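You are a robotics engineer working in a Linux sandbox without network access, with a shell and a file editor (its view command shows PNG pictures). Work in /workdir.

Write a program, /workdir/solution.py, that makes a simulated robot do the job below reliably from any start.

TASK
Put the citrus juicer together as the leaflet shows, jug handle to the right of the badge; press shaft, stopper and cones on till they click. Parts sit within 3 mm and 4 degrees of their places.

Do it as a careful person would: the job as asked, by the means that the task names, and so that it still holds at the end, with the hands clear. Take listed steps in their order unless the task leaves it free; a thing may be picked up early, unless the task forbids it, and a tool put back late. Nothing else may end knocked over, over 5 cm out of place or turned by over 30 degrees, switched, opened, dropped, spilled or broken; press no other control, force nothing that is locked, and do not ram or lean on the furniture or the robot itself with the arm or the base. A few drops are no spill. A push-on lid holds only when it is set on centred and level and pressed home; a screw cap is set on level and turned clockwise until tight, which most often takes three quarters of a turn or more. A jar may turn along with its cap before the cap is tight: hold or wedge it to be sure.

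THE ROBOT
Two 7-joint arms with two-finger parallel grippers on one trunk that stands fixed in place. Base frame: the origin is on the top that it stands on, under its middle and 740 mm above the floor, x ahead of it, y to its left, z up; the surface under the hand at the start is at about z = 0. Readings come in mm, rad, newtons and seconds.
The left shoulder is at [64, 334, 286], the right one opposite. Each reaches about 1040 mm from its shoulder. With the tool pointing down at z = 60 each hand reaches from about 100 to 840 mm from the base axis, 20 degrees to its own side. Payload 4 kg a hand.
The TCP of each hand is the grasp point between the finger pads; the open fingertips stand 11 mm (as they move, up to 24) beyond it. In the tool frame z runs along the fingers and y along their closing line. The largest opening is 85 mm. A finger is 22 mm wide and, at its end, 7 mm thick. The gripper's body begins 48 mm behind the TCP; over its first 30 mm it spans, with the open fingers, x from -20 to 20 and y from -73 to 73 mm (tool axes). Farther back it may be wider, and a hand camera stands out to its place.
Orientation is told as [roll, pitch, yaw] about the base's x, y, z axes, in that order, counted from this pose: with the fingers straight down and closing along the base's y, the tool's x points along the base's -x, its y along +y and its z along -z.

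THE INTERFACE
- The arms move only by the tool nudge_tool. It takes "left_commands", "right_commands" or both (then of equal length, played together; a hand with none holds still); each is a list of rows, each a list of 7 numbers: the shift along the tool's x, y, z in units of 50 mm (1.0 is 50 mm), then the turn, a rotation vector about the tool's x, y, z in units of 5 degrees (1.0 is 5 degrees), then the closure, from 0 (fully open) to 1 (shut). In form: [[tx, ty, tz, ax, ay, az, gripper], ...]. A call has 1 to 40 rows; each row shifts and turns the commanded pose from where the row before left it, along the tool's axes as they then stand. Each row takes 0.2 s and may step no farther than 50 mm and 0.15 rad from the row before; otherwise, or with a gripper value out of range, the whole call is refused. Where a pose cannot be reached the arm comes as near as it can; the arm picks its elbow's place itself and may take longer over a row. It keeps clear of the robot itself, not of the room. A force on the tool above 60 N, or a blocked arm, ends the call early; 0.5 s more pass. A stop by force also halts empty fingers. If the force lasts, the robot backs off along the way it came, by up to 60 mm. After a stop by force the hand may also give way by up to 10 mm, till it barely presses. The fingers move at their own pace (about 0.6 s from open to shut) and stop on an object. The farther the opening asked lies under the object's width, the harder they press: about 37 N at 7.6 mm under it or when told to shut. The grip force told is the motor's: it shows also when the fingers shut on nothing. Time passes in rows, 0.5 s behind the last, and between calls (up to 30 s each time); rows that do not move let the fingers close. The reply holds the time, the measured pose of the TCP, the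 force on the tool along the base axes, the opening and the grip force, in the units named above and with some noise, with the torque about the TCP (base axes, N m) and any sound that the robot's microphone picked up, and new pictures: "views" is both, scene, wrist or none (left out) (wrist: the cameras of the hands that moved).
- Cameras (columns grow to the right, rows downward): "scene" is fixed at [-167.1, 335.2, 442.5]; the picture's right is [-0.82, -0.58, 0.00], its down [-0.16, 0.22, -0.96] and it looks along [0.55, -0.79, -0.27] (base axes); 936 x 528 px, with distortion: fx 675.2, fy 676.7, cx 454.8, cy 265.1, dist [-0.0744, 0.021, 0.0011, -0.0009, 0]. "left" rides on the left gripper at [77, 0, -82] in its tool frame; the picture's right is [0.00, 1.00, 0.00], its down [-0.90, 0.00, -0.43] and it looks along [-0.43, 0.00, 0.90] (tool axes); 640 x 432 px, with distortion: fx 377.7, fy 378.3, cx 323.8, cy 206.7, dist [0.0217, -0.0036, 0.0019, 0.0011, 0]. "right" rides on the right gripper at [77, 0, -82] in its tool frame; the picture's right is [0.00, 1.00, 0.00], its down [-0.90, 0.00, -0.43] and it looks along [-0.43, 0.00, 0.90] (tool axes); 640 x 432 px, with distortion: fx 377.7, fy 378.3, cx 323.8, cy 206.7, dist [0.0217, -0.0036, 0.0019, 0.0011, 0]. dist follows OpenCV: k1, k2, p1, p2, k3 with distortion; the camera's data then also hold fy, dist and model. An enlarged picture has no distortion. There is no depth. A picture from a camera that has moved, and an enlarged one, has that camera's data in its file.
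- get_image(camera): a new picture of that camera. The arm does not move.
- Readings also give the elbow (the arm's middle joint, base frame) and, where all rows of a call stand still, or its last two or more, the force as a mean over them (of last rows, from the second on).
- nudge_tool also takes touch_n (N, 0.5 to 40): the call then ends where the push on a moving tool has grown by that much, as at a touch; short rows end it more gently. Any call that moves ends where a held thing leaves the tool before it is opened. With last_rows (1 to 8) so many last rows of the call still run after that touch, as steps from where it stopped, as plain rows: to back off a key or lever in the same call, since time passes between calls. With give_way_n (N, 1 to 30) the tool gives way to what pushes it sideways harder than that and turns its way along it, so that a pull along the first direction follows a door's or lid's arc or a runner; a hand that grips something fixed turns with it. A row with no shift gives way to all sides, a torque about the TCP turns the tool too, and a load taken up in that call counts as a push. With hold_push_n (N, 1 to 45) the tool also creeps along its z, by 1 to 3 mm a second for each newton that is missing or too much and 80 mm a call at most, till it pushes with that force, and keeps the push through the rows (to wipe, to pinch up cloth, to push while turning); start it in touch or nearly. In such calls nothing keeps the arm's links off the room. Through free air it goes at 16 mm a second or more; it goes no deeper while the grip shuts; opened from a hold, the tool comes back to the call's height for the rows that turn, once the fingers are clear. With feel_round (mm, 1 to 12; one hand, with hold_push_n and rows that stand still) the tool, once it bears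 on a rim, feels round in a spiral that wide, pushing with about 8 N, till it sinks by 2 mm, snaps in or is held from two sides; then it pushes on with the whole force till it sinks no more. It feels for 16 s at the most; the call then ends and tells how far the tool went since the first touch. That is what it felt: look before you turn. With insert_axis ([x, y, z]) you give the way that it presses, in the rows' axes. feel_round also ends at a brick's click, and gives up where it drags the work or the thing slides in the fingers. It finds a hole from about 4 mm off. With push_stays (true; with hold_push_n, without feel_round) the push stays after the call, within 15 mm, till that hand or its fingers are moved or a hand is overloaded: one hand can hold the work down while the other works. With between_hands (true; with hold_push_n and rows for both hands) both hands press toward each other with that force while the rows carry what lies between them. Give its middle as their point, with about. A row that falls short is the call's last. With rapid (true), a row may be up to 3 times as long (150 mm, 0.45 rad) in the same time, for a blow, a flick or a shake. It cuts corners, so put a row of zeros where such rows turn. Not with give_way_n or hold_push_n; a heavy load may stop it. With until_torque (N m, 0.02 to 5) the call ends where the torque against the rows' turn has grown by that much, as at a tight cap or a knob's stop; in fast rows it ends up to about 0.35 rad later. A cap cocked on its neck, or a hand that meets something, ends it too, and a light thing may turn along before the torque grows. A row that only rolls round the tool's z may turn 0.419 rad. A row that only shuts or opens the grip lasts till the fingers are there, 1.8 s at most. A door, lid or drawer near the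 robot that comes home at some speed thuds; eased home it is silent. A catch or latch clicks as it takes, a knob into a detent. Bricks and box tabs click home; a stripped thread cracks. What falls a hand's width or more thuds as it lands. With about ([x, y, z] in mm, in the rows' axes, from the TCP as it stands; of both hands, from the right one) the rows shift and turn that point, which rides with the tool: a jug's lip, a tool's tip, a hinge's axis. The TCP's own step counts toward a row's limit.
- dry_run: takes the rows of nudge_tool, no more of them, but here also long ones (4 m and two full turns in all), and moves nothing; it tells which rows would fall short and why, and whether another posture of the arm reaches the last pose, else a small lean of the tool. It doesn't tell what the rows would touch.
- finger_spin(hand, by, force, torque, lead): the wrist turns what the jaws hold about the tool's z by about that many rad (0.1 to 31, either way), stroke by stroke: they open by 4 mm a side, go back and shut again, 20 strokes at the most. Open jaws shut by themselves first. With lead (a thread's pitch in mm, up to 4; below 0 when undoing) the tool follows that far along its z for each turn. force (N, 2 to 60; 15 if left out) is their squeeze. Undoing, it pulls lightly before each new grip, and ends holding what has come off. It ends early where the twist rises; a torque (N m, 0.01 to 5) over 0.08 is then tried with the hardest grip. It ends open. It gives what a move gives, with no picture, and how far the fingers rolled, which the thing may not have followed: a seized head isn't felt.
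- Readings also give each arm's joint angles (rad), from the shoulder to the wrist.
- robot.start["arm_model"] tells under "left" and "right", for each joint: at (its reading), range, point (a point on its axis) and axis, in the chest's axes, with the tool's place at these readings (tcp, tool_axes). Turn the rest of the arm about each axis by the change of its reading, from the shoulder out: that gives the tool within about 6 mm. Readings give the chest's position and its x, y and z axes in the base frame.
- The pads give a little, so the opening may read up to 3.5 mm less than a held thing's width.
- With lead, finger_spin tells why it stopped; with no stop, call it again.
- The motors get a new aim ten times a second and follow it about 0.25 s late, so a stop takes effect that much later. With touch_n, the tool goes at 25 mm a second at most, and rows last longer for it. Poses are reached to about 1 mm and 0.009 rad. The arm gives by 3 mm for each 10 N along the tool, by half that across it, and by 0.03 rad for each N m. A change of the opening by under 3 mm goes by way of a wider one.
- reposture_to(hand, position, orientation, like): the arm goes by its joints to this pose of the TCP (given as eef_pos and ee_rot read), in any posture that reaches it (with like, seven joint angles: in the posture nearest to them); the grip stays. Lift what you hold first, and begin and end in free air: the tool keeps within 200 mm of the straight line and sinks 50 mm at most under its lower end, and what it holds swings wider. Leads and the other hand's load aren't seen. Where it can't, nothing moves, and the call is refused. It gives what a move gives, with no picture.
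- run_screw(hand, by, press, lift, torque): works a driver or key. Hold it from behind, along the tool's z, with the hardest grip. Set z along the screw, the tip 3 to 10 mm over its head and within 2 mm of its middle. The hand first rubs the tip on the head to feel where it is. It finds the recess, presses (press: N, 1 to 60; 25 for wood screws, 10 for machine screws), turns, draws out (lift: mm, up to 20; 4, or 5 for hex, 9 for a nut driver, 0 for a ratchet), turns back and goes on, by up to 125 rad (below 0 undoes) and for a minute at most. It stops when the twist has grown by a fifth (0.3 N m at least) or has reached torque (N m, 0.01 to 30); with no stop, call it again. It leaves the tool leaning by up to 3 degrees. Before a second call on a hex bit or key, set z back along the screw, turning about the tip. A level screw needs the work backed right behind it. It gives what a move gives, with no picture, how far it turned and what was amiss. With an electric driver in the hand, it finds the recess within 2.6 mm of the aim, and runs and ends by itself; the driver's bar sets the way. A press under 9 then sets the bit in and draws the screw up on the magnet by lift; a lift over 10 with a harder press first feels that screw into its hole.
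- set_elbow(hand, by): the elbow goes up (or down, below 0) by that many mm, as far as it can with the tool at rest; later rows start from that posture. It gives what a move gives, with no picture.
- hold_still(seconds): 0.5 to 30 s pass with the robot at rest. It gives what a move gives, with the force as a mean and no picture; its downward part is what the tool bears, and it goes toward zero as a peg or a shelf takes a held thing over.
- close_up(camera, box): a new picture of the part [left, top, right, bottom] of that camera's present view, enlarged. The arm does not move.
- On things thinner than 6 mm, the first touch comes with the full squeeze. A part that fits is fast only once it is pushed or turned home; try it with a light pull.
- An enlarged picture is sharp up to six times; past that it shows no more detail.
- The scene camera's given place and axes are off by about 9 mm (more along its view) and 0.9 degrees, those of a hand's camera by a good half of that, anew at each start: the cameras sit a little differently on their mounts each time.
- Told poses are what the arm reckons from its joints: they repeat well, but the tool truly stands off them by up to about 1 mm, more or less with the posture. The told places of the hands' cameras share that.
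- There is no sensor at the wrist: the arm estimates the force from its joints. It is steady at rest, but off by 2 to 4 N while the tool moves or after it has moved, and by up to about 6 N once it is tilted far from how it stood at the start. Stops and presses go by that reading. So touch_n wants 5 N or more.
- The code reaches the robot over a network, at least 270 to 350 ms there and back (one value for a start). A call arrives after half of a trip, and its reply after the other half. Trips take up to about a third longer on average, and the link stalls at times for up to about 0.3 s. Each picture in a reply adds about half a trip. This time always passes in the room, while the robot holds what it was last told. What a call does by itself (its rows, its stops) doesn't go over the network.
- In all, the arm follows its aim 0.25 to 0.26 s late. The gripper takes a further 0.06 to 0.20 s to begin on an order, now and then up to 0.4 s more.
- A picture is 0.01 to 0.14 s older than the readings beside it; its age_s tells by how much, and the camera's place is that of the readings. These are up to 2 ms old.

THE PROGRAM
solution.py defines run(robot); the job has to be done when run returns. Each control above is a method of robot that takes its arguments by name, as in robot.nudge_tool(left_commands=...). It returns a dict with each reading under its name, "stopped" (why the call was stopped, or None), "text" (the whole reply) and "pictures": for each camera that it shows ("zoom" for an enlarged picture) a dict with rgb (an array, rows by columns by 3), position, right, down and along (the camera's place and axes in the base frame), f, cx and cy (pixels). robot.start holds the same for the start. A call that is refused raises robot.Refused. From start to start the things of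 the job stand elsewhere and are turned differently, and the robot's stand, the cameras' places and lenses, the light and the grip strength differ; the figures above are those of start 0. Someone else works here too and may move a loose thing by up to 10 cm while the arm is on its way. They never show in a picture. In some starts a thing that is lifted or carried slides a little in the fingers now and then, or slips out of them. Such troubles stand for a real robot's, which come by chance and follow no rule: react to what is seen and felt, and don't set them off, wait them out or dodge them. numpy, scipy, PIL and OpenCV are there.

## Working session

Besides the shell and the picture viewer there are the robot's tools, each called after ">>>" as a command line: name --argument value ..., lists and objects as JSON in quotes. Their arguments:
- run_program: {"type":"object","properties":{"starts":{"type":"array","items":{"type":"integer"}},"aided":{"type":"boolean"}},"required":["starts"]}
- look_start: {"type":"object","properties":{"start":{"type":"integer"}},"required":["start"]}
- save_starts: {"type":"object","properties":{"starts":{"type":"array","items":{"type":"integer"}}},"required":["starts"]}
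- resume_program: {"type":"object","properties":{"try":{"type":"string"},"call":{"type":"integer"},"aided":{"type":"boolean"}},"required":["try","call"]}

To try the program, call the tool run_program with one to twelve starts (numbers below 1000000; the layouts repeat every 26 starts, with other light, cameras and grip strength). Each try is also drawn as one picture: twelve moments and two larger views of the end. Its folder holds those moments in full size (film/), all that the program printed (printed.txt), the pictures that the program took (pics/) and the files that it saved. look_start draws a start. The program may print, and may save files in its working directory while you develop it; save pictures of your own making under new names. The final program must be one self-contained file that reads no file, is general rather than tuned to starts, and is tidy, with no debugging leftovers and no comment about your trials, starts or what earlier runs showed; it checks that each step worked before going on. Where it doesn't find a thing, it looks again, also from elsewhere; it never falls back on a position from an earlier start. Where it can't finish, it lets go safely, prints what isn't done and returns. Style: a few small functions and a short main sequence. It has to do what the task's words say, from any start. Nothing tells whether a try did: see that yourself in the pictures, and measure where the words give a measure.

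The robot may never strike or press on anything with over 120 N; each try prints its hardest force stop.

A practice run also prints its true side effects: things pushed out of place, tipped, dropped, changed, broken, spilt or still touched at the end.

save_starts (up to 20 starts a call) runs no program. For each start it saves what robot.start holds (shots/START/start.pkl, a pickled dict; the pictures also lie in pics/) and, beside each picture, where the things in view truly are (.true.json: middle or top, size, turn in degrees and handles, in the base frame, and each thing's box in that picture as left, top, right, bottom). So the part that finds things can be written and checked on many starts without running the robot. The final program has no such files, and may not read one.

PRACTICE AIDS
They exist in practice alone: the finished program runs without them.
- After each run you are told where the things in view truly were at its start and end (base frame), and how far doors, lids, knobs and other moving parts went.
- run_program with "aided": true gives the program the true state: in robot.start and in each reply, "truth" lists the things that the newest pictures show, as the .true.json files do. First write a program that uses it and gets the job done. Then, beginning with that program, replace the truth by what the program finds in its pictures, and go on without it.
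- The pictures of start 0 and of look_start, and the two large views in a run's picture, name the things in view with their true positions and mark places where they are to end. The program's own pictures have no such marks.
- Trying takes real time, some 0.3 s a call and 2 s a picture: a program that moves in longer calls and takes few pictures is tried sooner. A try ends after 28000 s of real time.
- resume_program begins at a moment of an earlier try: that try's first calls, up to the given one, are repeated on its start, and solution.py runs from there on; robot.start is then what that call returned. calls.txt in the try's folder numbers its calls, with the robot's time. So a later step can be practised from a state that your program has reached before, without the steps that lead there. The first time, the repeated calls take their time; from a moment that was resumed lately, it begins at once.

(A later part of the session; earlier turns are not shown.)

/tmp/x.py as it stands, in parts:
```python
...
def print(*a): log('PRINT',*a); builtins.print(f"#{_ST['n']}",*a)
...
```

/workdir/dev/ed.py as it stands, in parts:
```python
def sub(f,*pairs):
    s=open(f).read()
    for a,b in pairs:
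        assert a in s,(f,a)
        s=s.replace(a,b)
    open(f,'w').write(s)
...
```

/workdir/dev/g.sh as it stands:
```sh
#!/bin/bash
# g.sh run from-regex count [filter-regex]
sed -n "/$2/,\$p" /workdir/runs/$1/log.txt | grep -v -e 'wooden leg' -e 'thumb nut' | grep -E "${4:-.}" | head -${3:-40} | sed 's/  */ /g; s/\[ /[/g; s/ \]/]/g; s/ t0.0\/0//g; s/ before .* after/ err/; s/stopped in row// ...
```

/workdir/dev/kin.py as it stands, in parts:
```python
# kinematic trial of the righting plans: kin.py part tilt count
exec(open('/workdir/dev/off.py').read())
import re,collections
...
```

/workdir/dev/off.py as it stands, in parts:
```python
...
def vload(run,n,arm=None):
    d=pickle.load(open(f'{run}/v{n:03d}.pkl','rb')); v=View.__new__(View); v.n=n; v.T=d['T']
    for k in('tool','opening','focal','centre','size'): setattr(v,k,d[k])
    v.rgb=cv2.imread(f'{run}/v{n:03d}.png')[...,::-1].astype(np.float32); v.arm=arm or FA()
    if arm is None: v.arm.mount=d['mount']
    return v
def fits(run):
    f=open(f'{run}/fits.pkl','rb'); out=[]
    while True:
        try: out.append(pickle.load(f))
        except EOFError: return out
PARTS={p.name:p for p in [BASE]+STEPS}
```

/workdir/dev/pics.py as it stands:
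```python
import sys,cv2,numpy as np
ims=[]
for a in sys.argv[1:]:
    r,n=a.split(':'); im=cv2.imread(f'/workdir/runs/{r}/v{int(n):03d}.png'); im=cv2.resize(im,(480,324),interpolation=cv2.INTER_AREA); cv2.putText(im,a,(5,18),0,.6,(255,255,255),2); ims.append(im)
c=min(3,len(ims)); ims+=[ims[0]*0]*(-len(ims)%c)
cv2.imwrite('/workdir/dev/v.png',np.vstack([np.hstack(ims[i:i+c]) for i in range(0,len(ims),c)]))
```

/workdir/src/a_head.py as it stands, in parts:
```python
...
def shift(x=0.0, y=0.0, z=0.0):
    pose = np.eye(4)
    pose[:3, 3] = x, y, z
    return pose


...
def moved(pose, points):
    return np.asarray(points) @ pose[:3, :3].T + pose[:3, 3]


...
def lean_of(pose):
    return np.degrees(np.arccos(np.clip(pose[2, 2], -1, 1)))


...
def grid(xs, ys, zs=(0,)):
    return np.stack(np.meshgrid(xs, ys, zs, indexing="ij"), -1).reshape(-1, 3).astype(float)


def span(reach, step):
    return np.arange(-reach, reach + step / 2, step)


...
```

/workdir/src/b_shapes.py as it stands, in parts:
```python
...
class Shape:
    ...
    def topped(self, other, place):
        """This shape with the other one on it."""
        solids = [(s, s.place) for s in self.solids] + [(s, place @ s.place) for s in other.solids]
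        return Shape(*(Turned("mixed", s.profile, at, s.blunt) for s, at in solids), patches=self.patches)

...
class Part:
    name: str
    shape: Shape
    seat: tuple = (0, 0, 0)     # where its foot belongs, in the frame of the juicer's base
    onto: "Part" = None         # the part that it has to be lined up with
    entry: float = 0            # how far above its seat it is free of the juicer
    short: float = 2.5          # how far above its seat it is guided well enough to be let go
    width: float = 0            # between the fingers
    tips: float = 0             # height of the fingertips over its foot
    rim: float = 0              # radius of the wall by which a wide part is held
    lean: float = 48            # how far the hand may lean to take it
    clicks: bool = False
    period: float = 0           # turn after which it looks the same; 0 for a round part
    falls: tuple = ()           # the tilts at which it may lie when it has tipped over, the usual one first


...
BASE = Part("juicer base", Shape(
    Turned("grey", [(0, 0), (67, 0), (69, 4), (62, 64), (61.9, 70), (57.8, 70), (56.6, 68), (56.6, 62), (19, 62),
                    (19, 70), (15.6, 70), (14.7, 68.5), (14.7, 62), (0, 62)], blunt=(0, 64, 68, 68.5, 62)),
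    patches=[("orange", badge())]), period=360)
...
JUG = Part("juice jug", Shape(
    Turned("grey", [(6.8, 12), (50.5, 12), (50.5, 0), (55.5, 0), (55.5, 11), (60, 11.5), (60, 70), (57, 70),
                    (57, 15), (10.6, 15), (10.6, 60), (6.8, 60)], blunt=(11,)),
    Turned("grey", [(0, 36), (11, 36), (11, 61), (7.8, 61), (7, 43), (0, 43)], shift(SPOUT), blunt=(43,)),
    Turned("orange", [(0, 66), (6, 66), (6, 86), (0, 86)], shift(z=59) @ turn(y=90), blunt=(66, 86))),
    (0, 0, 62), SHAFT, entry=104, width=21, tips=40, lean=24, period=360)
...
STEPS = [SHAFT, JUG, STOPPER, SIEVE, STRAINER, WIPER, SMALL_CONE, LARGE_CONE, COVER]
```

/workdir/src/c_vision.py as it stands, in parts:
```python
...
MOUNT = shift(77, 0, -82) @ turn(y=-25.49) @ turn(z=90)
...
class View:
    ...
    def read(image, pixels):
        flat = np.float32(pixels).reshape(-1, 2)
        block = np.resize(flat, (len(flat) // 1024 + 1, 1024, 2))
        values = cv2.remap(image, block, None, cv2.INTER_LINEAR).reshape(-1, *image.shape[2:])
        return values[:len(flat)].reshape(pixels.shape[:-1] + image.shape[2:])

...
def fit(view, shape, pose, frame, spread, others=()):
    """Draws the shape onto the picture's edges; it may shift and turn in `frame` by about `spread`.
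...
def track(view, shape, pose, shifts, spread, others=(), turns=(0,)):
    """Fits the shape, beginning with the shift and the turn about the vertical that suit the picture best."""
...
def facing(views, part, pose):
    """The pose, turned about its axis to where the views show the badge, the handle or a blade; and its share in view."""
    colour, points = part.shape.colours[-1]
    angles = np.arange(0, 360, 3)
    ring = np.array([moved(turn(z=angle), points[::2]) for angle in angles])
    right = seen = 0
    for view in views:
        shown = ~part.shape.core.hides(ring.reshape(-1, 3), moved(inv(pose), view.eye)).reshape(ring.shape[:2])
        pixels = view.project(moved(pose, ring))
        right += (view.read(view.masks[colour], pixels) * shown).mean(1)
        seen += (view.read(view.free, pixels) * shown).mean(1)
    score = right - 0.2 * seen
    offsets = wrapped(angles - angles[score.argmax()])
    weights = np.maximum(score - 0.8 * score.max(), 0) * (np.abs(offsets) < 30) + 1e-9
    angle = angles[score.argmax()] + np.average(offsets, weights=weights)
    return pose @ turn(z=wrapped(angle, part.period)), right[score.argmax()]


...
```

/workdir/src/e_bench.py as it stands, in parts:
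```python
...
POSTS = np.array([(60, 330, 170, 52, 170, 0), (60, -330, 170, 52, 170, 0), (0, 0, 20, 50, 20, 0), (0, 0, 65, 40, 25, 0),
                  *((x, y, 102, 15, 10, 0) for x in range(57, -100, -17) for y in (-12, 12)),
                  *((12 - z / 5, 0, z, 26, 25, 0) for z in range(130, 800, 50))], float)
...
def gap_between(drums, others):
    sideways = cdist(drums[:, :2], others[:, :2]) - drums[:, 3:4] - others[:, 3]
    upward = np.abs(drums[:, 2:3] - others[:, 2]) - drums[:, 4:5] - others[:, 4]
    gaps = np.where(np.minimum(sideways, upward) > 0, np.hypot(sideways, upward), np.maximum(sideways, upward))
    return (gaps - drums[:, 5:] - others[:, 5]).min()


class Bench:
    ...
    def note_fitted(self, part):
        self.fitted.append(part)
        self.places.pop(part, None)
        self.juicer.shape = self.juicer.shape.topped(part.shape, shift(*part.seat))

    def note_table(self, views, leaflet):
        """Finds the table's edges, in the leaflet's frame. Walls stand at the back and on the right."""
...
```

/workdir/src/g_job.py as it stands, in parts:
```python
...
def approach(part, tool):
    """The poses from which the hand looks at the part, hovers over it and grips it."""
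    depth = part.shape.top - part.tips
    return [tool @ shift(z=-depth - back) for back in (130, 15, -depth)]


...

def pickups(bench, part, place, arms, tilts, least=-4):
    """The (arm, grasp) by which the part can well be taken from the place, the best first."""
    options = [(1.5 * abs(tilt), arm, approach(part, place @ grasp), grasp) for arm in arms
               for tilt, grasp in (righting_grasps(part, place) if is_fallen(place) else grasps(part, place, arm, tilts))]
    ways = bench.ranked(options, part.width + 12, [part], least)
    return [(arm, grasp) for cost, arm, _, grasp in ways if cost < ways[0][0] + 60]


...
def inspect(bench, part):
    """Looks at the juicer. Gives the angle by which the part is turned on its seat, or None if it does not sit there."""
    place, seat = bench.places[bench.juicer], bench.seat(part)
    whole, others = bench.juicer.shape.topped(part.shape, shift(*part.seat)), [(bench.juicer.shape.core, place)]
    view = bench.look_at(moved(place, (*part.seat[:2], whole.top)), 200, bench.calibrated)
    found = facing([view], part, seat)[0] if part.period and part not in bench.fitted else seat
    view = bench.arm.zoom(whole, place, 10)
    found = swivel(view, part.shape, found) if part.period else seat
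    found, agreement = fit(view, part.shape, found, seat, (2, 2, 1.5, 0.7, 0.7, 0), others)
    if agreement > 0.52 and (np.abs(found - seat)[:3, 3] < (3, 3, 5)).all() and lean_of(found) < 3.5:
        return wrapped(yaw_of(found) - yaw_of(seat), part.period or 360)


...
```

```bash
cd /workdir; sed -n 276,301p runs/063_start94/log.txt | sed 's/  */ /g; s/ before .* after/ err/; s/ d \[.*\] agr/ agr/; s/ t0.0\/0//' | cut -c1-140; ls runs/063_start94/ | grep -E '^v(18|19)[0-9].png' | tr '\n' ' '
```

```text
 > release left
 #178 t388 nud l [201.9, -176.6, 73.1] [-0.2 0. 84.7] F [0.1, 1.5, -0.4] w 34.0 0.1 
 #179 t389 nud l [201.9, -176.8, 100.8] [-0.2 0. 84.7] F [0.2, 1.8, -0.5] w 34.0 0.1 
 #180 t391 nud l [201.9, -176.7, 100.3] [-0.2 0. 84.7] F [0.3, 1.9, -0.5] w 85.2 0.0 
 > hunt juicer base
 #181 t394 rep l [131.6, -62.7, 355.3] [-0.1 0.1 48.4] F [1.4, 0.0, -0.6] w 85.2 0.0 
 facing -23.2 0.29 T ([175.0, -13.0, 35.0], -115.0, 0, [0.0, 70.0]) (0.3s)
 take_stock v182 True base [ 0.5 -1.5 0. ] y91.8 [(0.7, 0, 321, -37), (0.69, 0, 175, -14), (0.65, 0, 321, -38), (0.52, 95, 357, -44)] (0.7s)
 > find_badge
 #183 t399 rep l [185.2, -182.2, 272.0] [ 0. -20. 103.7] F [-0.2, 0.0, 0.4] w 85.2 0.0 
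 facing -69.2 0.60 T ([175.0, -13.0, 35.0], -115.0, 0, [0.0, 70.0]) (0.4s)
 #185 t402 rep l [164.7, -95.4, 360.6] [ 0. -19.8 103.7] F [0.8, -0.1, -0.3] w 85.2 0.0 
 #186 t406 rep l [67.9, -84.1, 359.8] [ -0.2 -20. 40.8] F [0.4, 0.6, -0.7] w 85.2 0.1 
 #187 t408 rep l [68.2, -84.2, 214.1] [ -0.1 -20.1 40.9] F [0.7, 0.4, 1.3] w 85.2 0.1 
 facing 22.0 0.53 T ([175.0, -13.0, 35.0], -115.0, 0, [0.0, 70.0]) (0.3s)
 #189 t411 rep l [67.8, -84.2, 360.6] [ -0.2 -19.9 40.9] F [2.1, 0.1, -0.4] w 85.2 0.0 
 #190 t415 rep l [204.3, -90.5, 360.0] [ 0. -20. 108.8] F [-0.3, 0.1, 0.2] w 85.2 0.0 
 #191 t416 rep l [234.8, -179.3, 272.3] [ 0. -20.1 108.8] F [-0.4, 1.0, -0.8] w 85.2 0.0 
 facing -78.5 0.23 T ([175.0, -13.0, 35.0], -115.0, 0, [0.0, 70.0]) (0.4s)
 #193 t419 rep l [200.4, -184.5, 272.1] [ 0. -19.9 105.3] F [1.0, -0.4, -0.6] w 85.2 0.1 
 facing -71.4 0.50 T ([175.0, -13.0, 35.0], -115.0, 0, [0.0, 70.0]) (0.4s)
 fit v195 juicer base [174.3 -13.8 0. ] agr 0.48 err [-0.7 -0.8 -0. ] y43.6 (0.2s)
 fit v195 juicer base [174.5 -13.6 0. ] agr 0.33 err [-0.5 -0.6 -0. ] y23.3 (0.1s)
 #196 t426 rep l [185.4, -3.2, 274.0] [ 0.1 -0.2 48.6] F [0.4, 1.0, -1.0] w 85.2 0.1 
 fit v198 juicer base [174.7 -13.5 0. ] agr 0.49 err [-0.3 -0.5 0. ] y23.3 (0.2s)
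 > add_part spout stopper
v182.png v184.png v188.png v192.png v194.png v195.png v197.png v198.png 
```

```bash
cd /workdir; python dev/pics.py 063_start94:182 063_start94:184 063_start94:188 063_start94:194 063_start94:195 063_start94:397 && echo ok
```

```text
ok
```

View /workdir/dev/v.png

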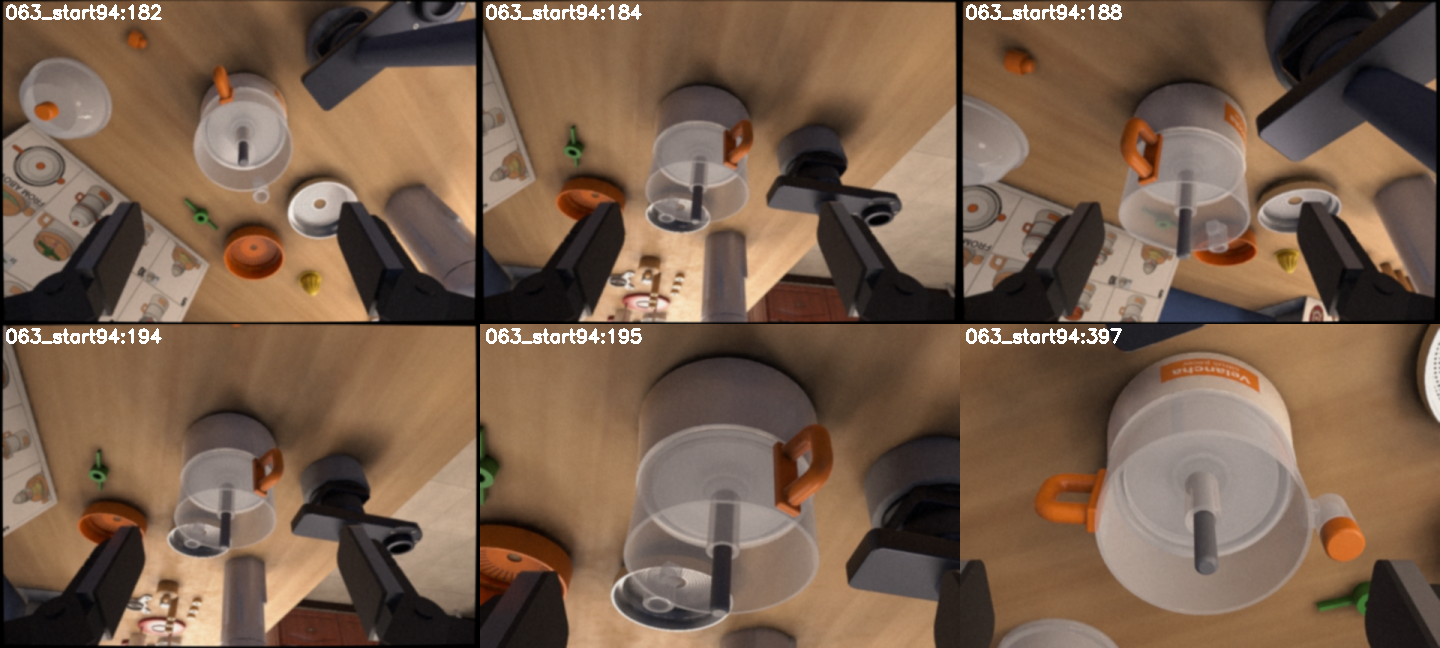

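```bash
cd /workdir; sed -n 1,95p src/b_shapes.py; cat dev/off.py
```

```text
# ---------------------------------------------------------------- the parts

class Turned:
    """A solid of revolution of one colour. Its (radius, height) profile runs anticlockwise;
    at the `blunt` heights its corners show no edge."""
    CELL = 0.25

    def __init__(self, colour, profile, place=shift(), blunt=()):
        self.colour, self.profile, self.place, self.blunt = colour, np.array(profile, float), place, blunt
        self.section = np.zeros((self.profile.max(0)[::-1] / self.CELL + 3).astype(int), np.uint8)
        cv2.fillPoly(self.section, [np.int32(np.round(self.profile / self.CELL + (0, 1)))], 1)
        self.section = cv2.erode(self.section, np.ones((3, 3)))
        self.hull = np.vstack([self.ring(r, z, 13) for r, z in cv2.convexHull(np.float32(profile))[:, 0] if r])

    def holds(self, points):
        x, y, z = np.moveaxis(moved(inv(self.place), points) / self.CELL, -1, 0)
        rows, columns = self.section.shape
        return self.section[np.clip(z + 1.5, 0, rows - 1).astype(int),
                            np.clip(np.hypot(x, y) + 0.5, 0, columns - 1).astype(int)] > 0

    def filling(self, count):
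        """Points spread through the solid."""
        cells = np.argwhere(self.section)
        z, r = cells[np.linspace(0, len(cells) - 1, count).astype(int)].T * self.CELL
        angle = 2.4 * np.arange(count)
        return moved(self.place, np.c_[r * np.cos(angle), r * np.sin(angle), z])

    def ring(self, r, z, count):
        angle = np.linspace(0, 2 * np.pi, count)
        return moved(self.place, np.c_[r * np.cos(angle), r * np.sin(angle), np.full(count, z)])

    def lines(self, eye):
        """Its sharp rings, and its outline as seen from the eye."""
        eye = moved(inv(self.place), eye)
        for (r, z), (r2, z2) in zip(self.profile, np.roll(self.profile, -1, 0)):
            if r and z not in self.blunt:
                yield self.ring(r, z, int(np.clip(3 * r, 24, 80)))
            facing = (r + (r2 - r) / (z2 - z) * (eye[2] - z)) / (norm(eye[:2]) + 1e-9) if z2 > z else 1
            for side in (-1, 1) if abs(facing) < 0.9 else ():
                angle = np.arctan2(eye[1], eye[0]) + side * np.arccos(facing)
                ends = np.outer([r, r2], [np.cos(angle), np.sin(angle), 0]) + np.outer([z, z2], [0, 0, 1])
                yield moved(self.place, np.linspace(*ends, 2 + int((z2 - z) / 2)))


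class Shape:
    """Turned solids, and coloured patches (grids of points) that show how the part is turned."""

    def __init__(self, *solids, patches=()):
        self.solids, self.patches = solids, patches
        centred = tuple(s for s in solids if norm(s.place[:2, 2:]) < 1e-6)
        self.core = self if centred == solids and not patches else Shape(*centred)
        self.pieces = [s.hull for s in solids] + [p.reshape(-1, 3) for _, p in patches]
        self.hull = np.vstack(self.pieces)
        self.radius, self.top = norm(self.hull[:, :2], axis=1).max(), self.hull[:, 2].max()
        self.middle = np.array([0, 0, self.top / 2])
        self.colours = [(s.colour, s.filling(40)) for s in solids] + [(c, p.reshape(-1, 3)) for c, p in patches]

    def topped(self, other, place):
        """This shape with the other one on it."""
        solids = [(s, s.place) for s in self.solids] + [(s, place @ s.place) for s in other.solids]
        return Shape(*(Turned("mixed", s.profile, at, s.blunt) for s, at in solids), patches=self.patches)

    def lying(self, tilt):
        """The pose in which it lies on the table at this tilt, with its middle over the origin."""
        pose = turn(y=tilt) @ shift(*-self.middle)
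        return shift(z=-moved(pose, self.hull)[:, 2].min()) @ pose

    def drums(self, pose):
        """Drums that cover the shape. A drum is an upright cylinder (x, y, z, radius, half height, padding)."""
        if is_fallen(pose):
            return np.array([[*point, 4, 4, 0] for point in moved(pose, np.vstack([self.hull, self.colours[0][1]]))])
        outer = [p for p in self.pieces if norm(p[:, :2], axis=1).max() > self.core.radius + 1]
        pieces = [moved(pose, p) for p in [s.hull for s in self.core.solids] + outer]
        middles = [(p.min(0) + p.max(0)) / 2 for p in pieces]
        return np.array([[*m, norm((p - m)[:, :2], axis=1).max(), np.ptp(p[:, 2]) / 2, 0] for p, m in zip(pieces, middles)])

    def hides(self, points, eye):
        rays = points[:, None] + unit(eye - points)[:, None] * np.arange(1, 140, 1.5)[:, None]
        return np.any([solid.holds(rays).any(1) for solid in self.solids], 0)

    def edges(self, eye):
        """Points on the edges that the eye sees, and the edges' directions."""
        lines = [line for solid in self.solids for line in solid.lines(eye)]
        lines += [line for _, p in self.patches for line in (p[0], p[-1], p[:, 0], p[:, -1])]
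        points = np.vstack([(line[1:] + line[:-1]) / 2 for line in lines])
        ways = unit(np.vstack([np.diff(line, axis=0) for line in lines]))
        seen = ~self.hides(points, eye)
        return points[seen], ways[seen]


@dataclass(eq=False)
class Part:
    name: str
    shape: Shape
    seat: tuple = (0, 0, 0)     # where its foot belongs, in the frame of the juicer's base
import glob,pickle,time,sys,os
for _f in sorted(glob.glob('/workdir/src/[a-y]_*.py')): exec(compile(open(_f).read(),_f,'exec'))
np.set_printoptions(suppress=True,precision=2,linewidth=200)
class FA:
    def __init__(s): s.mount=MOUNT
def mkview(p,L,h,arm=None):
    a=arm or FA(); T=np.eye(4); T[:3,:3]=Rotation.from_euler('xyz',L[h+'_ee_rot']).as_matrix(); T=shift(*L[h+'_eef_pos'])@T@DOWN
    a.pose=T;a.opening=L[h+'_width']; return View(p,a)
def survey(f):
    out,T=pickle.load(open(f,'rb')); A={'left':FA(),'right':FA()}
    return [mkview(p,L,h,A[h]) for h,p,L in out],T
def draw(v,items,im=None,k=2,others=()):
    if im is None: im=cv2.resize(np.uint8(np.clip(v.rgb[...,::-1]*1.15,0,255)),None,fx=k,fy=k)
    for sh,pose in items:
        pts,_=seen_edges(v,sh,pose,others)
        for u in v.project(moved(pose,pts)): cv2.circle(im,tuple(np.int32((u*k+(k-1)/2)*16).tolist()),20,(255,0,255),-1,16,4)
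    return im
def load(f,arm=None):
    d=pickle.load(open(f,'rb')); v=View.__new__(View)
    for k in('tool','opening','focal','centre','size'): setattr(v,k,d[k])
    v.rgb=d['rgb'].astype(np.float32); v.arm=arm or FA()
    if arm is None: v.arm.mount=d['mount']
    return v,d
_m=np.load('/workdir/dev/m1.npy'); MT1=MOUNT@shift(*_m[:3])@turn(*np.degrees(_m[3:]/200))
def old(f):
    p=pickle.load(open(f,'rb')); a=FA(); a.mount=MT1
    return mkview(p,p['last'],'right',a),p
def vload(run,n,arm=None):
    d=pickle.load(open(f'{run}/v{n:03d}.pkl','rb')); v=View.__new__(View); v.n=n; v.T=d['T']
    for k in('tool','opening','focal','centre','size'): setattr(v,k,d[k])
    v.rgb=cv2.imread(f'{run}/v{n:03d}.png')[...,::-1].astype(np.float32); v.arm=arm or FA()
    if arm is None: v.arm.mount=d['mount']
    return v
def fits(run):
    f=open(f'{run}/fits.pkl','rb'); out=[]
    while True:
        try: out.append(pickle.load(f))
        except EOFError: return out
PARTS={p.name:p for p in [BASE]+STEPS}
```

```bash
cd /workdir; grep -h "TRUTH moved juicer base" runs/*/log.txt | sed 's/  */ /g' | sort -u | head -20; du -sh runs; ls runs | wc -l; cat > dev/insp.py <<'EOF'
exec(open('/workdir/dev/off.py').read())
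stack={}; s=BASE.shape
for p in STEPS: stack[p]=s; s=s.topped(p.shape,shift(*p.seat))
rows=[]
for run in sorted(glob.glob('/workdir/runs/05[35]_*')+glob.glob('/workdir/runs/063_*')):
    if not os.path.exists(run+'/fits.pkl'): continue
    for n,name,ns,pose,res,frame,spread,mount in fits(run):
        if tuple(spread)!=(2,2,1.5,.7,.7,0) or not os.path.exists(f'{run}/v{n:03d}.png'): continue
        p=PARTS[name]; v=vload(run,n); place=frame@inv(shift(*p.seat)); o=[(stack[p].core,place)]
        t=v.T.get(name); c=lambda q: moved(q,(5.7*(p is JUG),0,p.shape.top/2))
        there=norm(c(frame)-t['centre'])<6 and t['tilt']<4
        a=fit(v,p.shape,pose,frame,spread,o); b=track(v,p.shape,pose,grid(span(2.25,.75),span(2.25,.75)),spread,o)
        rows.append((name,there,a[1],b[1],norm((b[0]-frame)[:2,3]),run[-11:],n,(c(b[0])-t['centre']).round(1),t['tilt']))
for p in STEPS:
    for there in(True,False):
        r=[x for x in rows if x[0]==p.name and x[1]==there]
        if not r: continue
        f=(lambda l:np.round(sorted(l)[:4],2)) if there else (lambda l:np.round(sorted(l)[-4:],2))
        print(p.name,there,len(r),'fit',f([x[2] for x in r]),'track',f([x[3] for x in r]),'off',np.round(max(x[4] for x in r),1), [x[5:] for x in r if (x[3]>.52)!=there])
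EOF
time python dev/insp.py
```

```text
 TRUTH moved juicer base [210.0, -245.0, 35.0] -40.0 -> [291.0, -224.0, 35.0] -37.0 0
 TRUTH moved juicer base [214.0, -204.0, 35.0] -50.0 -> [172.0, -240.0, 35.0] -49.0 0
 TRUTH moved juicer base [214.0, -204.0, 35.0] -50.0 -> [190.0, -302.0, 35.0] -54.0 0
 TRUTH moved juicer base [215.0, 40.0, 35.0] -90.0 -> [223.0, 94.0, 35.0] -86.0 0
 TRUTH moved juicer base [215.0, 40.0, 35.0] -90.0 -> [247.0, 89.0, 35.0] -90.0 0
 TRUTH moved juicer base [223.0, 94.0, 35.0] -86.0 -> [227.0, 119.0, 35.0] -87.0 0
 TRUTH moved juicer base [268.0, -689.0, 35.0] -95.0 -> [190.0, -679.0, 35.0] -98.0 0
 TRUTH moved juicer base [276.0, -165.0, 35.0] 99.0 -> [262.0, -162.0, 35.0] 100.0 0
 TRUTH moved juicer base [285.0, 79.0, 35.0] -69.0 -> [296.0, 146.0, 35.0] -64.0 0
 TRUTH moved juicer base [337.0, -177.0, 35.0] 87.0 -> [276.0, -165.0, 35.0] 99.0 0
 TRUTH moved juicer base [337.0, -177.0, 35.0] 87.0 -> [298.0, -112.0, 35.0] 85.0 0
6.6G	runs
85
drive shaft True 33 fit [0.75 0.76 0.77 0.77] track [0.75 0.77 0.77 0.78] off 1.4 []
drive shaft False 3 fit [0.06 0.09 0.09] track [0.06 0.09 0.1 ] off 2.2 []
juice jug True 102 fit [0.56 0.56 0.57 0.58] track [0.55 0.56 0.57 0.58] off 2.6 []
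juice jug False 4 fit [0.11 0.12 0.12 0.18] track [0.17 0.17 0.17 0.18] off 4.1 []
spout stopper True 30 fit [0.76 0.82 0.83 0.84] track [0.76 0.83 0.83 0.83] off 2.1 []
spout stopper False 6 fit [0.01 0.03 0.23 0.23] track [0.01 0.04 0.24 0.25] off 3.6 []
fine juice sieve True 31 fit [0.38 0.59 0.67 0.87] track [0.64 0.77 0.87 0.88] off 2.5 []
fine juice sieve False 5 fit [0.07 0.07 0.08 0.09] track [0.09 0.11 0.11 0.12] off 4.0 []
pulp strainer True 31 fit [0.4  0.87 0.87 0.87] track [0.87 0.87 0.87 0.87] off 2.6 []
pulp strainer False 4 fit [0.33 0.35 0.36 0.36] track [0.36 0.63 0.64 0.64] off 5.0 [('055_start80', 277, array([  10.9, -405. ,  126.6]), 0), ('055_start86', 248, array([ -26.9, -197.4,  126.6]), 0), ('055_start88', 247, array([-179.4, -166.6,  126.4]), 0)]
pulp wiper True 63 fit [0.56 0.57 0.58 0.58] track [0.56 0.57 0.57 0.6 ] off 2.1 []
small reamer cone True 30 fit [0.42 0.76 0.77 0.77] track [0.77 0.77 0.78 0.78] off 2.1 []
small reamer cone False 2 fit [-0.14  0.16] track [-0.15  0.2 ] off 2.7 []
large reamer cone True 29 fit [0.77 0.8  0.8  0.81] track [0.76 0.79 0.8  0.81] off 1.8 []
dust cover True 29 fit [0.63 0.7  0.7  0.7 ] track [0.66 0.69 0.7  0.7 ] off 2.5 []
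dust cover False 2 fit [0.16 0.17] track [0.18 0.18] off 2.5 []
real	1m41.008s
user	1m37.040s
sys	0m2.520s
```

```bash
cd /workdir; df -h /workdir | tail -1; sed -i 's/grid(span(2.25,.75),span(2.25,.75))/grid(span(1.5,.75),span(1.5,.75))/; s/(c(b\[0\])-t\[.centre.\]).round(1),t\[.tilt.\])/(b[0]-frame)[:3,3].round(1),round(lean_of(b[0]),1))/' dev/insp.py; sed -i "s/if tuple(spread)!=/if name.split()[-1] not in('sieve','strainer','cone') or tuple(spread)!=/" dev/insp.py; time python dev/insp.py
```

```text
/dev/vda        252G  8.1G   74G  10% /
fine juice sieve True 31 fit [0.38 0.59 0.67 0.87] track [0.64 0.77 0.87 0.88] off 2.5 []
fine juice sieve False 5 fit [0.07 0.07 0.08 0.09] track [0.07 0.09 0.11 0.12] off 2.5 []
pulp strainer True 31 fit [0.4  0.87 0.87 0.87] track [0.87 0.87 0.87 0.87] off 2.6 []
pulp strainer False 4 fit [0.33 0.35 0.36 0.36] track [0.34 0.35 0.36 0.36] off 1.4 []
small reamer cone True 30 fit [0.42 0.76 0.77 0.77] track [0.77 0.77 0.78 0.78] off 2.1 []
small reamer cone False 2 fit [-0.14  0.16] track [-0.15  0.18] off 2.0 []
large reamer cone True 29 fit [0.77 0.8  0.8  0.81] track [0.76 0.79 0.8  0.81] off 1.8 []
real	0m28.185s
user	0m27.225s
sys	0m0.977s
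```

```bash
cd /workdir; cat > /tmp/e.py <<'EOF'
exec(open('dev/ed.py').read())
sub('src/g_job.py',
("""    found, agreement = fit(view, part.shape, found, seat, (2, 2, 1.5, 0.7, 0.7, 0), others)
    if agreement > 0.52 and (np.abs(found - seat)[:3, 3] < (3, 3, 5)).all() and lean_of(found) < 3.5:
""","""    found, agreement = track(view, part.shape, found, grid(span(1.5, 0.75), span(1.5, 0.75)), (2, 2, 1.5, 0.7, 0.7, 0), others)
    if agreement > 0.52 and norm((found - seat)[:2, 3]) < 3.4 and abs((found - seat)[2, 3]) < 5 and lean_of(found) < 3.5:
"""),
("""def pickups(bench, part, place, arms, tilts, least=-4):
    \"\"\"The (arm, grasp) by which the part can well be taken from the place, the best first.\"\"\"
    options = [(1.5 * abs(tilt), arm, approach(part, place @ grasp), grasp) for arm in arms
""","""def is_hidden(part, place, grasp):
    \"\"\"Whether the robot's posts would come between the camera and the part on the way to this grasp.\"\"\"
    rays = np.linspace([moved(place, part.shape.middle)], [moved(pose, MOUNT[:3, 3]) for pose in approach(part, place @ grasp)], 16)
    return gap_between(np.pad(np.vstack(rays), ((0, 0), (0, 3))), POSTS) < 8


def pickups(bench, part, place, arms, tilts, least=-4):
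    \"\"\"The (arm, grasp) by which the part can well be taken from the place, the best first.\"\"\"
    options = [(1.5 * abs(tilt) + 50 * is_hidden(part, place, grasp), arm, approach(part, place @ grasp), grasp) for arm in arms
"""))
sub('src/c_vision.py',
("    angles = np.arange(0, 360, 3)\n    ring","    angles = np.arange(-part.leeway, part.leeway, 3)\n    ring"))
sub('src/b_shapes.py',
("    falls: tuple = ()","    leeway: float = 180         # how far it may have turned since it was last seen\n    falls: tuple = ()"))
sub('src/e_bench.py',
("        self.juicer.shape = self.juicer.shape.topped(part.shape, shift(*part.seat))\n",
 "        self.juicer.shape = self.juicer.shape.topped(part.shape, shift(*part.seat))\n        self.juicer.leeway = 24                 # farther round, the jug's handle would pass for the badge\n"))
EOF
python /tmp/e.py; cat dev/ed.py; dev/mk.sh dev/dbg.py; rm -rf runs/05[6-9]_* runs/06[0-2]_* runs/053_*
```

```text
def sub(f,*pairs):
    s=open(f).read()
    for a,b in pairs:
        assert a in s,(f,a)
        s=s.replace(a,b)
    open(f,'w').write(s)
def cut(f,a,b,new):
    s=open(f).read(); i=s.index(a); j=s.index(b,i) if b else len(s); open(f,'w').write(s[:i]+new+s[j:])
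```

>>> run_program --starts '[95,94,43,68]' --aided true

```text
start 95: the program ran to its end; ended at 977 s after 462 calls; force stops 0; side effects: none; picture: runs/064_start95/film.png
truly, at the start (base frame, mm): juicer base middle [215.0, 40.0, 35.0], turned -90.0 degrees; juice jug middle [169.0, -158.0, 35.0], turned -127.0 degrees; fine juice sieve middle [45.0, 167.0, 14.0], turned -105.0 degrees; pulp strainer middle [254.0, 305.0, 17.0], turned -82.0 degrees; pulp wiper middle [335.0, 46.0, 8.0], turned 87.0 degrees; dust cover middle [356.0, -154.0, 37.0], turned -89.0 degrees; drive shaft middle [390.0, 16.0, 52.0], turned -175.0 degrees; small reamer cone middle [401.0, 404.0, 20.0], turned 25.0 degrees; large reamer cone middle [383.0, -334.0, 27.0], turned -29.0 degrees; juicer leaflet middle [533.0, 56.0, 133.0], turned -91.0 degrees; press spindle middle [225.0, 535.0, 31.0], turned -90.0 degrees; spindle holder middle [225.0, 535.0, 15.0], turned -90.0 degrees; three-armed plate middle [327.0, 685.0, 9.0], turned -90.0 degrees
truly, at the end (base frame, mm): juicer base middle [215.0, 40.0, 35.0], turned -90.0 degrees; juice jug middle [215.0, 34.0, 97.0], turned -90.0 degrees; fine juice sieve middle [214.0, 41.0, 133.0], turned -120.0 degrees; pulp strainer middle [215.0, 41.0, 144.0], turned -51.0 degrees; pulp wiper middle [215.0, 40.0, 138.0], turned 90.0 degrees; dust cover middle [215.0, 41.0, 191.0], turned -30.0 degrees; drive shaft middle [215.0, 40.0, 114.0], turned -173.0 degrees; spout stopper middle [215.0, 117.0, 127.0], turned -82.0 degrees; small reamer cone middle [215.0, 40.0, 167.0], turned -66.0 degrees; large reamer cone middle [215.0, 40.0, 177.0], turned 33.0 degrees; press spindle middle [225.0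, 535.0, 31.0], turned -90.0 degrees; spindle holder middle [225.0, 535.0, 15.0], turned -90.0 degrees
#178 Setback: the spout stopper does not go home
#462 ALL GOOD []

start 94: the program ran to its end; ended at 859 s after 390 calls; force stops 0; side effects: none; picture: runs/064_start94/film.png
truly, at the start (base frame, mm): juicer base middle [175.0, -13.0, 35.0], turned -115.0 degrees; juice jug middle [208.0, -310.0, 35.0], turned -88.0 degrees; fine juice sieve middle [181.0, 210.0, 14.0], turned 17.0 degrees; pulp strainer middle [345.0, 209.0, 17.0], turned -86.0 degrees; pulp wiper middle [365.0, 80.0, 8.0], turned -93.0 degrees; dust cover middle [360.0, -215.0, 37.0], turned -90.0 degrees; drive shaft middle [351.0, -34.0, 52.0], turned -116.0 degrees; spout stopper middle [203.0, -177.0, 11.0], turned 137.0 degrees; small reamer cone middle [314.0, 362.0, 20.0], turned 67.0 degrees; large reamer cone middle [310.0, -460.0, 27.0], turned -23.0 degrees; juicer leaflet middle [538.0, -29.0, 133.0], turned -91.0 degrees; spindle holder middle [225.0, 485.0, 15.0], turned -90.0 degrees; three-armed plate middle [327.0, 635.0, 9.0], turned -90.0 degrees; wooden leg middle [200.0, 690.0, 30.0], turned -90.0 degrees; pasta press leaflet middle [529.0, 820.0, 133.0], turned -90.0 degrees; thumb nut middle [135.0, 630.0, 7.0], turned -90.0 degrees
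truly, at the end (base frame, mm): juicer base middle [175.0, -13.0, 35.0], turned -115.0 degrees; juice jug middle [172.0, -19.0, 97.0], turned -114.0 degrees; fine juice sieve middle [175.0, -13.0, 133.0], turned 177.0 degrees; pulp strainer middle [175.0, -12.0, 144.0], turned -113.0 degrees; pulp wiper middle [175.0, -13.0, 138.0], turned -116.0 degrees; dust cover middle [175.0, -12.0, 191.0], turned -10.0 degrees; drive shaft middle [175.0, -13.0, 114.0], turned -111.0 degrees; spout stopper middle [206.0, 57.0, 127.0], turned 125.0 degrees; small reamer cone middle [175.0, -13.0, 167.0], turned -47.0 degrees; large reamer cone middle [175.0, -13.0, 177.0], turned -27.0 degrees; wooden leg middle [200.0, 630.0, 30.0], turned -90.0 degrees; wooden leg middle [200.0, 570.0, 30.0], turned -90.0 degrees; press spindle middle [225.0, 485.0, 31.0], turned -90.0 degrees; spindle holder middle [225.0, 485.0, 15.0], turned -90.0 degrees; three-armed plate middle [327.0, 635.0, 9.0], turned -90.0 degrees
#390 ALL GOOD []

start 43: the program ran to its end; ended at 939 s after 450 calls; force stops 0; side effects: none; picture: runs/064_start43/film.png
truly, at the start (base frame, mm): juicer base middle [215.0, 40.0, 35.0], turned -90.0 degrees; fine juice sieve middle [45.0, 167.0, 14.0], turned -105.0 degrees; pulp strainer middle [254.0, 305.0, 17.0], turned -82.0 degrees; pulp wiper middle [335.0, 46.0, 8.0], turned 87.0 degrees; dust cover middle [356.0, -154.0, 37.0], turned -89.0 degrees; drive shaft middle [390.0, 16.0, 52.0], turned -175.0 degrees; small reamer cone middle [401.0, 404.0, 20.0], turned 25.0 degrees; large reamer cone middle [383.0, -334.0, 27.0], turned -29.0 degrees; juicer leaflet middle [533.0, 56.0, 133.0], turned -91.0 degrees; press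 spindle middle [225.0, 535.0, 31.0], turned -90.0 degrees; spindle holder middle [225.0, 535.0, 15.0], turned -90.0 degrees; three-armed plate middle [327.0, 685.0, 9.0], turned -90.0 degrees
truly, at the end (base frame, mm): juicer base middle [215.0, 40.0, 35.0], turned -90.0 degrees; juice jug middle [215.0, 33.0, 97.0], turned -89.0 degrees; fine juice sieve middle [214.0, 40.0, 133.0], turned -119.0 degrees; pulp strainer middle [214.0, 40.0, 144.0], turned -52.0 degrees; pulp wiper middle [214.0, 40.0, 138.0], turned 91.0 degrees; dust cover middle [214.0, 41.0, 191.0], turned -29.0 degrees; drive shaft middle [215.0, 40.0, 114.0], turned -130.0 degrees; spout stopper middle [214.0, 116.0, 127.0], turned -167.0 degrees; small reamer cone middle [215.0, 40.0, 167.0], turned -65.0 degrees; large reamer cone middle [215.0, 40.0, 177.0], turned 18.0 degrees; press spindle middle [225.0, 535.0, 31.0], turned -90.0 degrees; spindle holder middle [225.0, 535.0, 15.0], turned -90.0 degrees
#113 Setback: the fingers missed the juice jug
#306 ['heard: pop'] pulp wiper
#450 ALL GOOD []

start 68: the program ran to its end; ended at 992 s after 464 calls; force stops 0; side effects: none; picture: runs/064_start68/film.png
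truly, at the start (base frame, mm): juicer base middle [175.0, -13.0, 35.0], turned -115.0 degrees; juice jug middle [208.0, -310.0, 35.0], turned -88.0 degrees; fine juice sieve middle [181.0, 210.0, 14.0], turned 17.0 degrees; pulp strainer middle [345.0, 209.0, 17.0], turned -86.0 degrees; pulp wiper middle [365.0, 80.0, 8.0], turned -93.0 degrees; dust cover middle [360.0, -215.0, 37.0], turned -90.0 degrees; drive shaft middle [351.0, -34.0, 52.0], turned -116.0 degrees; small reamer cone middle [314.0, 362.0, 20.0], turned 67.0 degrees; large reamer cone middle [310.0, -460.0, 27.0], turned -23.0 degrees; juicer leaflet middle [538.0, -29.0, 133.0], turned -91.0 degrees; press spindle middle [225.0, 485.0, 31.0], turned -90.0 degrees; spindle holder middle [225.0, 485.0, 15.0], turned -90.0 degrees; three-armed plate middle [327.0, 635.0, 9.0], turned -90.0 degrees; wooden leg middle [200.0, 570.0, 30.0], turned -90.0 degrees; wooden leg middle [200.0, 630.0, 30.0], turned -90.0 degrees; wooden leg middle [200.0, 690.0, 30.0], turned -90.0 degrees
truly, at the end (base frame, mm): juicer base middle [175.0, -13.0, 35.0], turned -115.0 degrees; juice jug middle [171.0, -19.0, 97.0], turned -115.0 degrees; fine juice sieve middle [174.0, -14.0, 133.0], turned -14.0 degrees; pulp strainer middle [174.0, -14.0, 144.0], turned -42.0 degrees; pulp wiper middle [174.0, -13.0, 138.0], turned -115.0 degrees; dust cover middle [173.0, -13.0, 191.0], turned -10.0 degrees; drive shaft middle [175.0, -13.0, 114.0], turned -111.0 degrees; spout stopper middle [207.0, 56.0, 127.0], turned 124.0 degrees; small reamer cone middle [175.0, -13.0, 167.0], turned -46.0 degrees; large reamer cone middle [175.0, -13.0, 177.0], turned -49.0 degrees; wooden leg middle [200.0, 630.0, 30.0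], turned -90.0 degrees; wooden leg middle [200.0, 570.0, 30.0], turned -90.0 degrees; wooden leg middle [200.0, 690.0, 30.0], turned -90.0 degrees; press spindle middle [225.0, 485.0, 31.0], turned -90.0 degrees; thumb nut middle [135.0, 630.0, 7.0], turned -90.0 degrees; thumb nut middle [135.0, 565.0, 7.0], turned -90.0 degrees
#216 Setback: the fine juice sieve is not where it was
#270 Setback: the pulp strainer has slipped out
#464 ALL GOOD []
```

```bash
cd /workdir; W=170 dev/g.sh 064_start43 'pick juice jug' 14; echo; W=170 dev/g.sh 064_start95 'add_part spout' 62 | sed 's/ d \[.*\] agr/ agr/'
```

```text
 > pick juice jug left
 #107 t244 rep l [172.7, -154.0, 223.5] [0.2 -0.3 113.1] F [0.3, -0.6, 1.2] w 85.0 0.1 
 fit v108 juice jug [172.4 -152.4 0.] d [-0. -0.1 0.] [0. 0. -0.] agr 0.65 err [-0.1 1.1 0.] y-0.6 (0.1s)
 fit v108 juice jug [172.4 -152.4 0.] d [-0. -0. 0.] [0. 0. -0.] agr 0.76 err [-0. 1.1 0.] y0.2 (0.1s)
 #109 t247 nud l [172.4, -154.1, 223.9] [0.2 -0.2 113.2] F [-0.2, -0.8, 2.0] w 33.2 0.0 
 TRUTH moved juice jug [169.0, -158.0, 35.0] -127.0 -> [82.0, -122.0, 35.0] -129.0 0
 #110 t253 nud l [172.1, -152.1, 108.9] [0.2 0.1 113.7] F [-0.4, -0.2, 3.1] w 33.2 0.0 {'touch_n': 10} 
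 fit v111 juice jug [170.9 -154.4 0.] d [-0.2 -0.2 0.] [0. 0. -0.] agr 0.00 err [85.4 -36.9 0.] y2.2 (0.1s)
 fit v111 juice jug [170.8 -153.8 0.] d [-0.4 -0.4 0.] [0. 0. -0.7] agr 0.01 err [85.2 -36.2 0.] y-0.7 (0.1s)
 #112 t258 nud l [171.0, -154.3, 64.0] [0.2 0. 111.2] F [1.3, -1.0, 0.7] w 33.2 0.0 {'touch_n': 8} 
 #113 t260 nud l [170.8, -154.2, 63.7] [0.2 0.1 111.2] F [1.3, -1.2, 0.9] w 0.0 29.6 
 PRINT Setback: the fingers missed the juice jug
 > free_hand
 #114 t262 nud l [170.8, -154.2, 63.7] [0.2 0.1 111.2] F [1.4, -1.2, 1.1] w 11.9 0.0 

 > add_part spout stopper
 plan left tilt 48 r 320 stopover None (0.7s)
 > sight_seat spout stopper left
 #136 t334 rep l [218.8, 108.5, 174.5] [0.3 -48.1 114.6] F [2.1, -1.0, 2.5] w 85.3 0.2 
 fit v137 juicer base [213. 40.8 0.] agr 0.40 err [-2. 0.8 0.] y0.3 (0.2s)
 fit v138 juice jug [214. 40.9 62.] agr 0.54 err [-1. 1.2 0.] y-0.8 (0.1s)
 fit v138 juice jug [214.1 40.8 62.] agr 0.54 err [-0.9 1.1 0.] y-0.8 (0.1s)
 > pick spout stopper left
 #139 t337 rep l [218.9, 108.5, 210.2] [0.3 -47.9 114.5] F [1.9, 0.6, 1.8] w 85.3 0.1 
 #140 t340 rep l [124.7, -55.2, 210.2] [-0.1 -48. 114.4] F [1.7, -0.8, 2.1] w 85.3 0.0 
 #141 t341 rep l [131.5, -94.4, 128.4] [-0.1 -48.2 114.4] F [1.1, 0.2, 2.2] w 85.3 0.1 
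 fit v142 spout stopper [87.1 10.3 0.] agr 0.73 err [0.1 0.3 0.] (0.0s)
 #143 t344 nud l [131.5, -94.4, 129.0] [0. -48. 114.4] F [1.2, 0.1, 1.9] w 33.5 0.1 
 #144 t350 nud l [99.4, -16.8, 52.1] [0. -48. 114.4] F [2.4, -1.8, 2.3] w 33.5 0.0 {'touch_n': 10} 
 fit v145 spout stopper [86.1 12.5 0.] agr 0.73 err [-0.9 2.5 0.] (0.0s)
 #146 t353 nud l [90.5, 3.4, 33.5] [0. -48. 114.4] F [1.3, -1.1, 2.3] w 33.5 0.0 {'touch_n': 8} 
 #147 t355 nud l [90.6, 3.3, 33.5] [0. -48. 114.4] F [1.5, -1.2, 2.3] w 21.2 34.1 
 fit v148 spout stopper [85.1 15.9 0.] agr 0.38 err [-1.9 4.9 0.] (0.0s)
 fit v148 spout stopper [85.5 14.8 0.3] agr 0.41 err [-1.5 3.8 0.3] t0.3/0 (0.0s)
 SLIDE spout stopper [3.5 0.3 -3.9] 0 0
 sight_load v148 true slide [3.5 0.3 -3.9] tilt 0 yaw 0.0 (0.0s)
 #149 t358 nud l [111.3, -43.3, 80.5] [-0.1 -48. 114.4] F [1.6, 0.2, 1.8] w 21.2 33.9 
 > insert left
 #150 t360 rep l [110.9, -43.6, 210.4] [0. -48. 114.4] F [1.1, -1.3, 0.6] w 21.2 34.1 
 #151 t362 rep l [220.8, 105.8, 210.0] [-0.2 -48. 113.8] F [0.6, -0.3, 1.5] w 21.2 34.0 
 #152 t364 rep l [220.9, 105.3, 173.9] [-0.2 -48.1 113.8] F [1.5, -0.5, 1.9] w 21.2 34.0 
 > check_hold left
 fit v153 spout stopper [215.9 117.5 140.7] agr 0.51 err [-2.1 5.4 -0.3] t0.6/0 (0.0s)
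 SLIDE spout stopper [3.9 0.2 -5.2] 0 0
 sight_load v153 true slide [3.9 0.2 -5.2] tilt 0 yaw 0.0 (0.1s)
 fit v154 juicer base [214.8 40. 0.] agr 0.60 err [-0.2 -0. 0.] y0.3 (0.2s)
 #155 t369 nud l [220.8, 105.2, 161.4] [-0.2 -48.1 113.8] F [1.7, -1.2, 1.9] w 21.2 33.6 {'touch_n': 7} 
 #156 t370 nud l [220.8, 105.1, 161.6] [-0.2 -48. 113.8] F [1.6, -1.3, 1.7] w 21.2 34.3 
 #157 t373 nud l [221.1, 105.2, 157.3] [-0.2 -48. 113.7] F [1.7, -1.8, 2.4] w 21.2 34.2 {'touch_n': 7} [' 10 : TOUCH']
 > check_hold left
 fit v158 spout stopper [216.5 116. 123.6] agr 0.67 err [-1.7 3.5 -0.4] t3.0/0 (0.0s)
 SLIDE spout stopper [3.5 -0.1 -4.1] 0 0
 sight_load v158 true slide [3.5 -0.1 -4.1] tilt 0 yaw 0.0 (0.1s)
 #159 t374 nud l [221.1, 105.6, 161.4] [-0.2 -48. 113.8] F [2.0, -1.4, 0.4] w 21.2 34.3 
 #160 t375 nud l [221.2, 104.4, 161.2] [-0.2 -48. 113.7] F [1.6, -1.3, 0.7] w 21.2 34.1 
 #161 t378 nud l [221.6, 105.3, 157.1] [-0.2 -48. 113.7] F [1.7, -1.3, 3.1] w 21.2 33.9 {'touch_n': 7} [' 8 : TOUCH']
 > check_hold left
 fit v162 spout stopper [216.6 116.1 123.4] agr 0.62 err [-1.6 3.7 -0.6] t3.0/0 (0.0s)
 SLIDE spout stopper [3.2 0.4 -4.2] 0 0
 sight_load v162 true slide [3.2 0.4 -4.2] tilt 0 yaw 0.0 (0.1s)
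 #163 t380 nud l [221.5, 105.5, 161.2] [-0.2 -48. 113.8] F [1.8, -0.9, 1.2] w 21.2 33.4 
 #164 t381 nud l [221.5, 105.5, 161.2] [-0.2 -48. 113.8] F [1.8, -0.9, 1.3] w 21.2 33.9 
 #165 t383 nud l [221.4, 106.2, 157.3] [-0.2 -48. 113.7] F [2.0, -0.7, 3.7] w 21.2 33.6 {'touch_n': 7} [' 9 : TOUCH']
 > check_hold left
 fit v166 spout stopper [216.4 118.4 124.1] agr 0.42 err [-1.6 5.3 0.1] t0.6/0 (0.0s)
 SLIDE spout stopper [4. 0.6 -4.7] 0 0
 sight_load v166 true slide [4. 0.6 -4.7] tilt 0 yaw 0.0 (0.1s)
 #167 t385 nud l [221.5, 105.2, 161.4] [-0.2 -48. 113.8] F [1.6, -0.1, 1.9] w 21.2 33.4 
 #168 t386 nud l [220.2, 106.1, 161.2] [-0.2 -48. 113.7] F [2.0, -0.2, 2.3] w 21.2 34.4 
 #169 t389 nud l [220.4, 106.1, 157.3] [-0.2 -48. 113.7] F [2.1, -0.8, 4.2] w 21.2 34.0 {'touch_n': 7} [' 9 : TOUCH']
 > check_hold left
 fit v170 spout stopper [215.7 116.8 123.7] agr 0.66 err [-1.6 4.3 -0.4] t3.1/0 (0.0s)
 SLIDE spout stopper [3.9 0.5 -4.6] 0 0
 sight_load v170 true slide [3.9 0.5 -4.6] tilt 0 yaw 0.0 (0.1s)
 #171 t391 nud l [220.4, 106.3, 161.1] [-0.2 -48. 113.8] F [2.2, -0.9, 1.7] w 21.2 33.8 
 #172 t392 nud l [219.6, 105.1, 161.2] [-0.2 -48. 113.7] F [2.7, -0.4, 1.4] w 21.2 34.1 
 #173 t395 nud l [219.7, 105.2, 157.4] [-0.2 -48. 113.7] F [1.7, -0.4, 1.6] w 21.2 33.5 {'touch_n': 7} [' 10 : TOUCH']
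```

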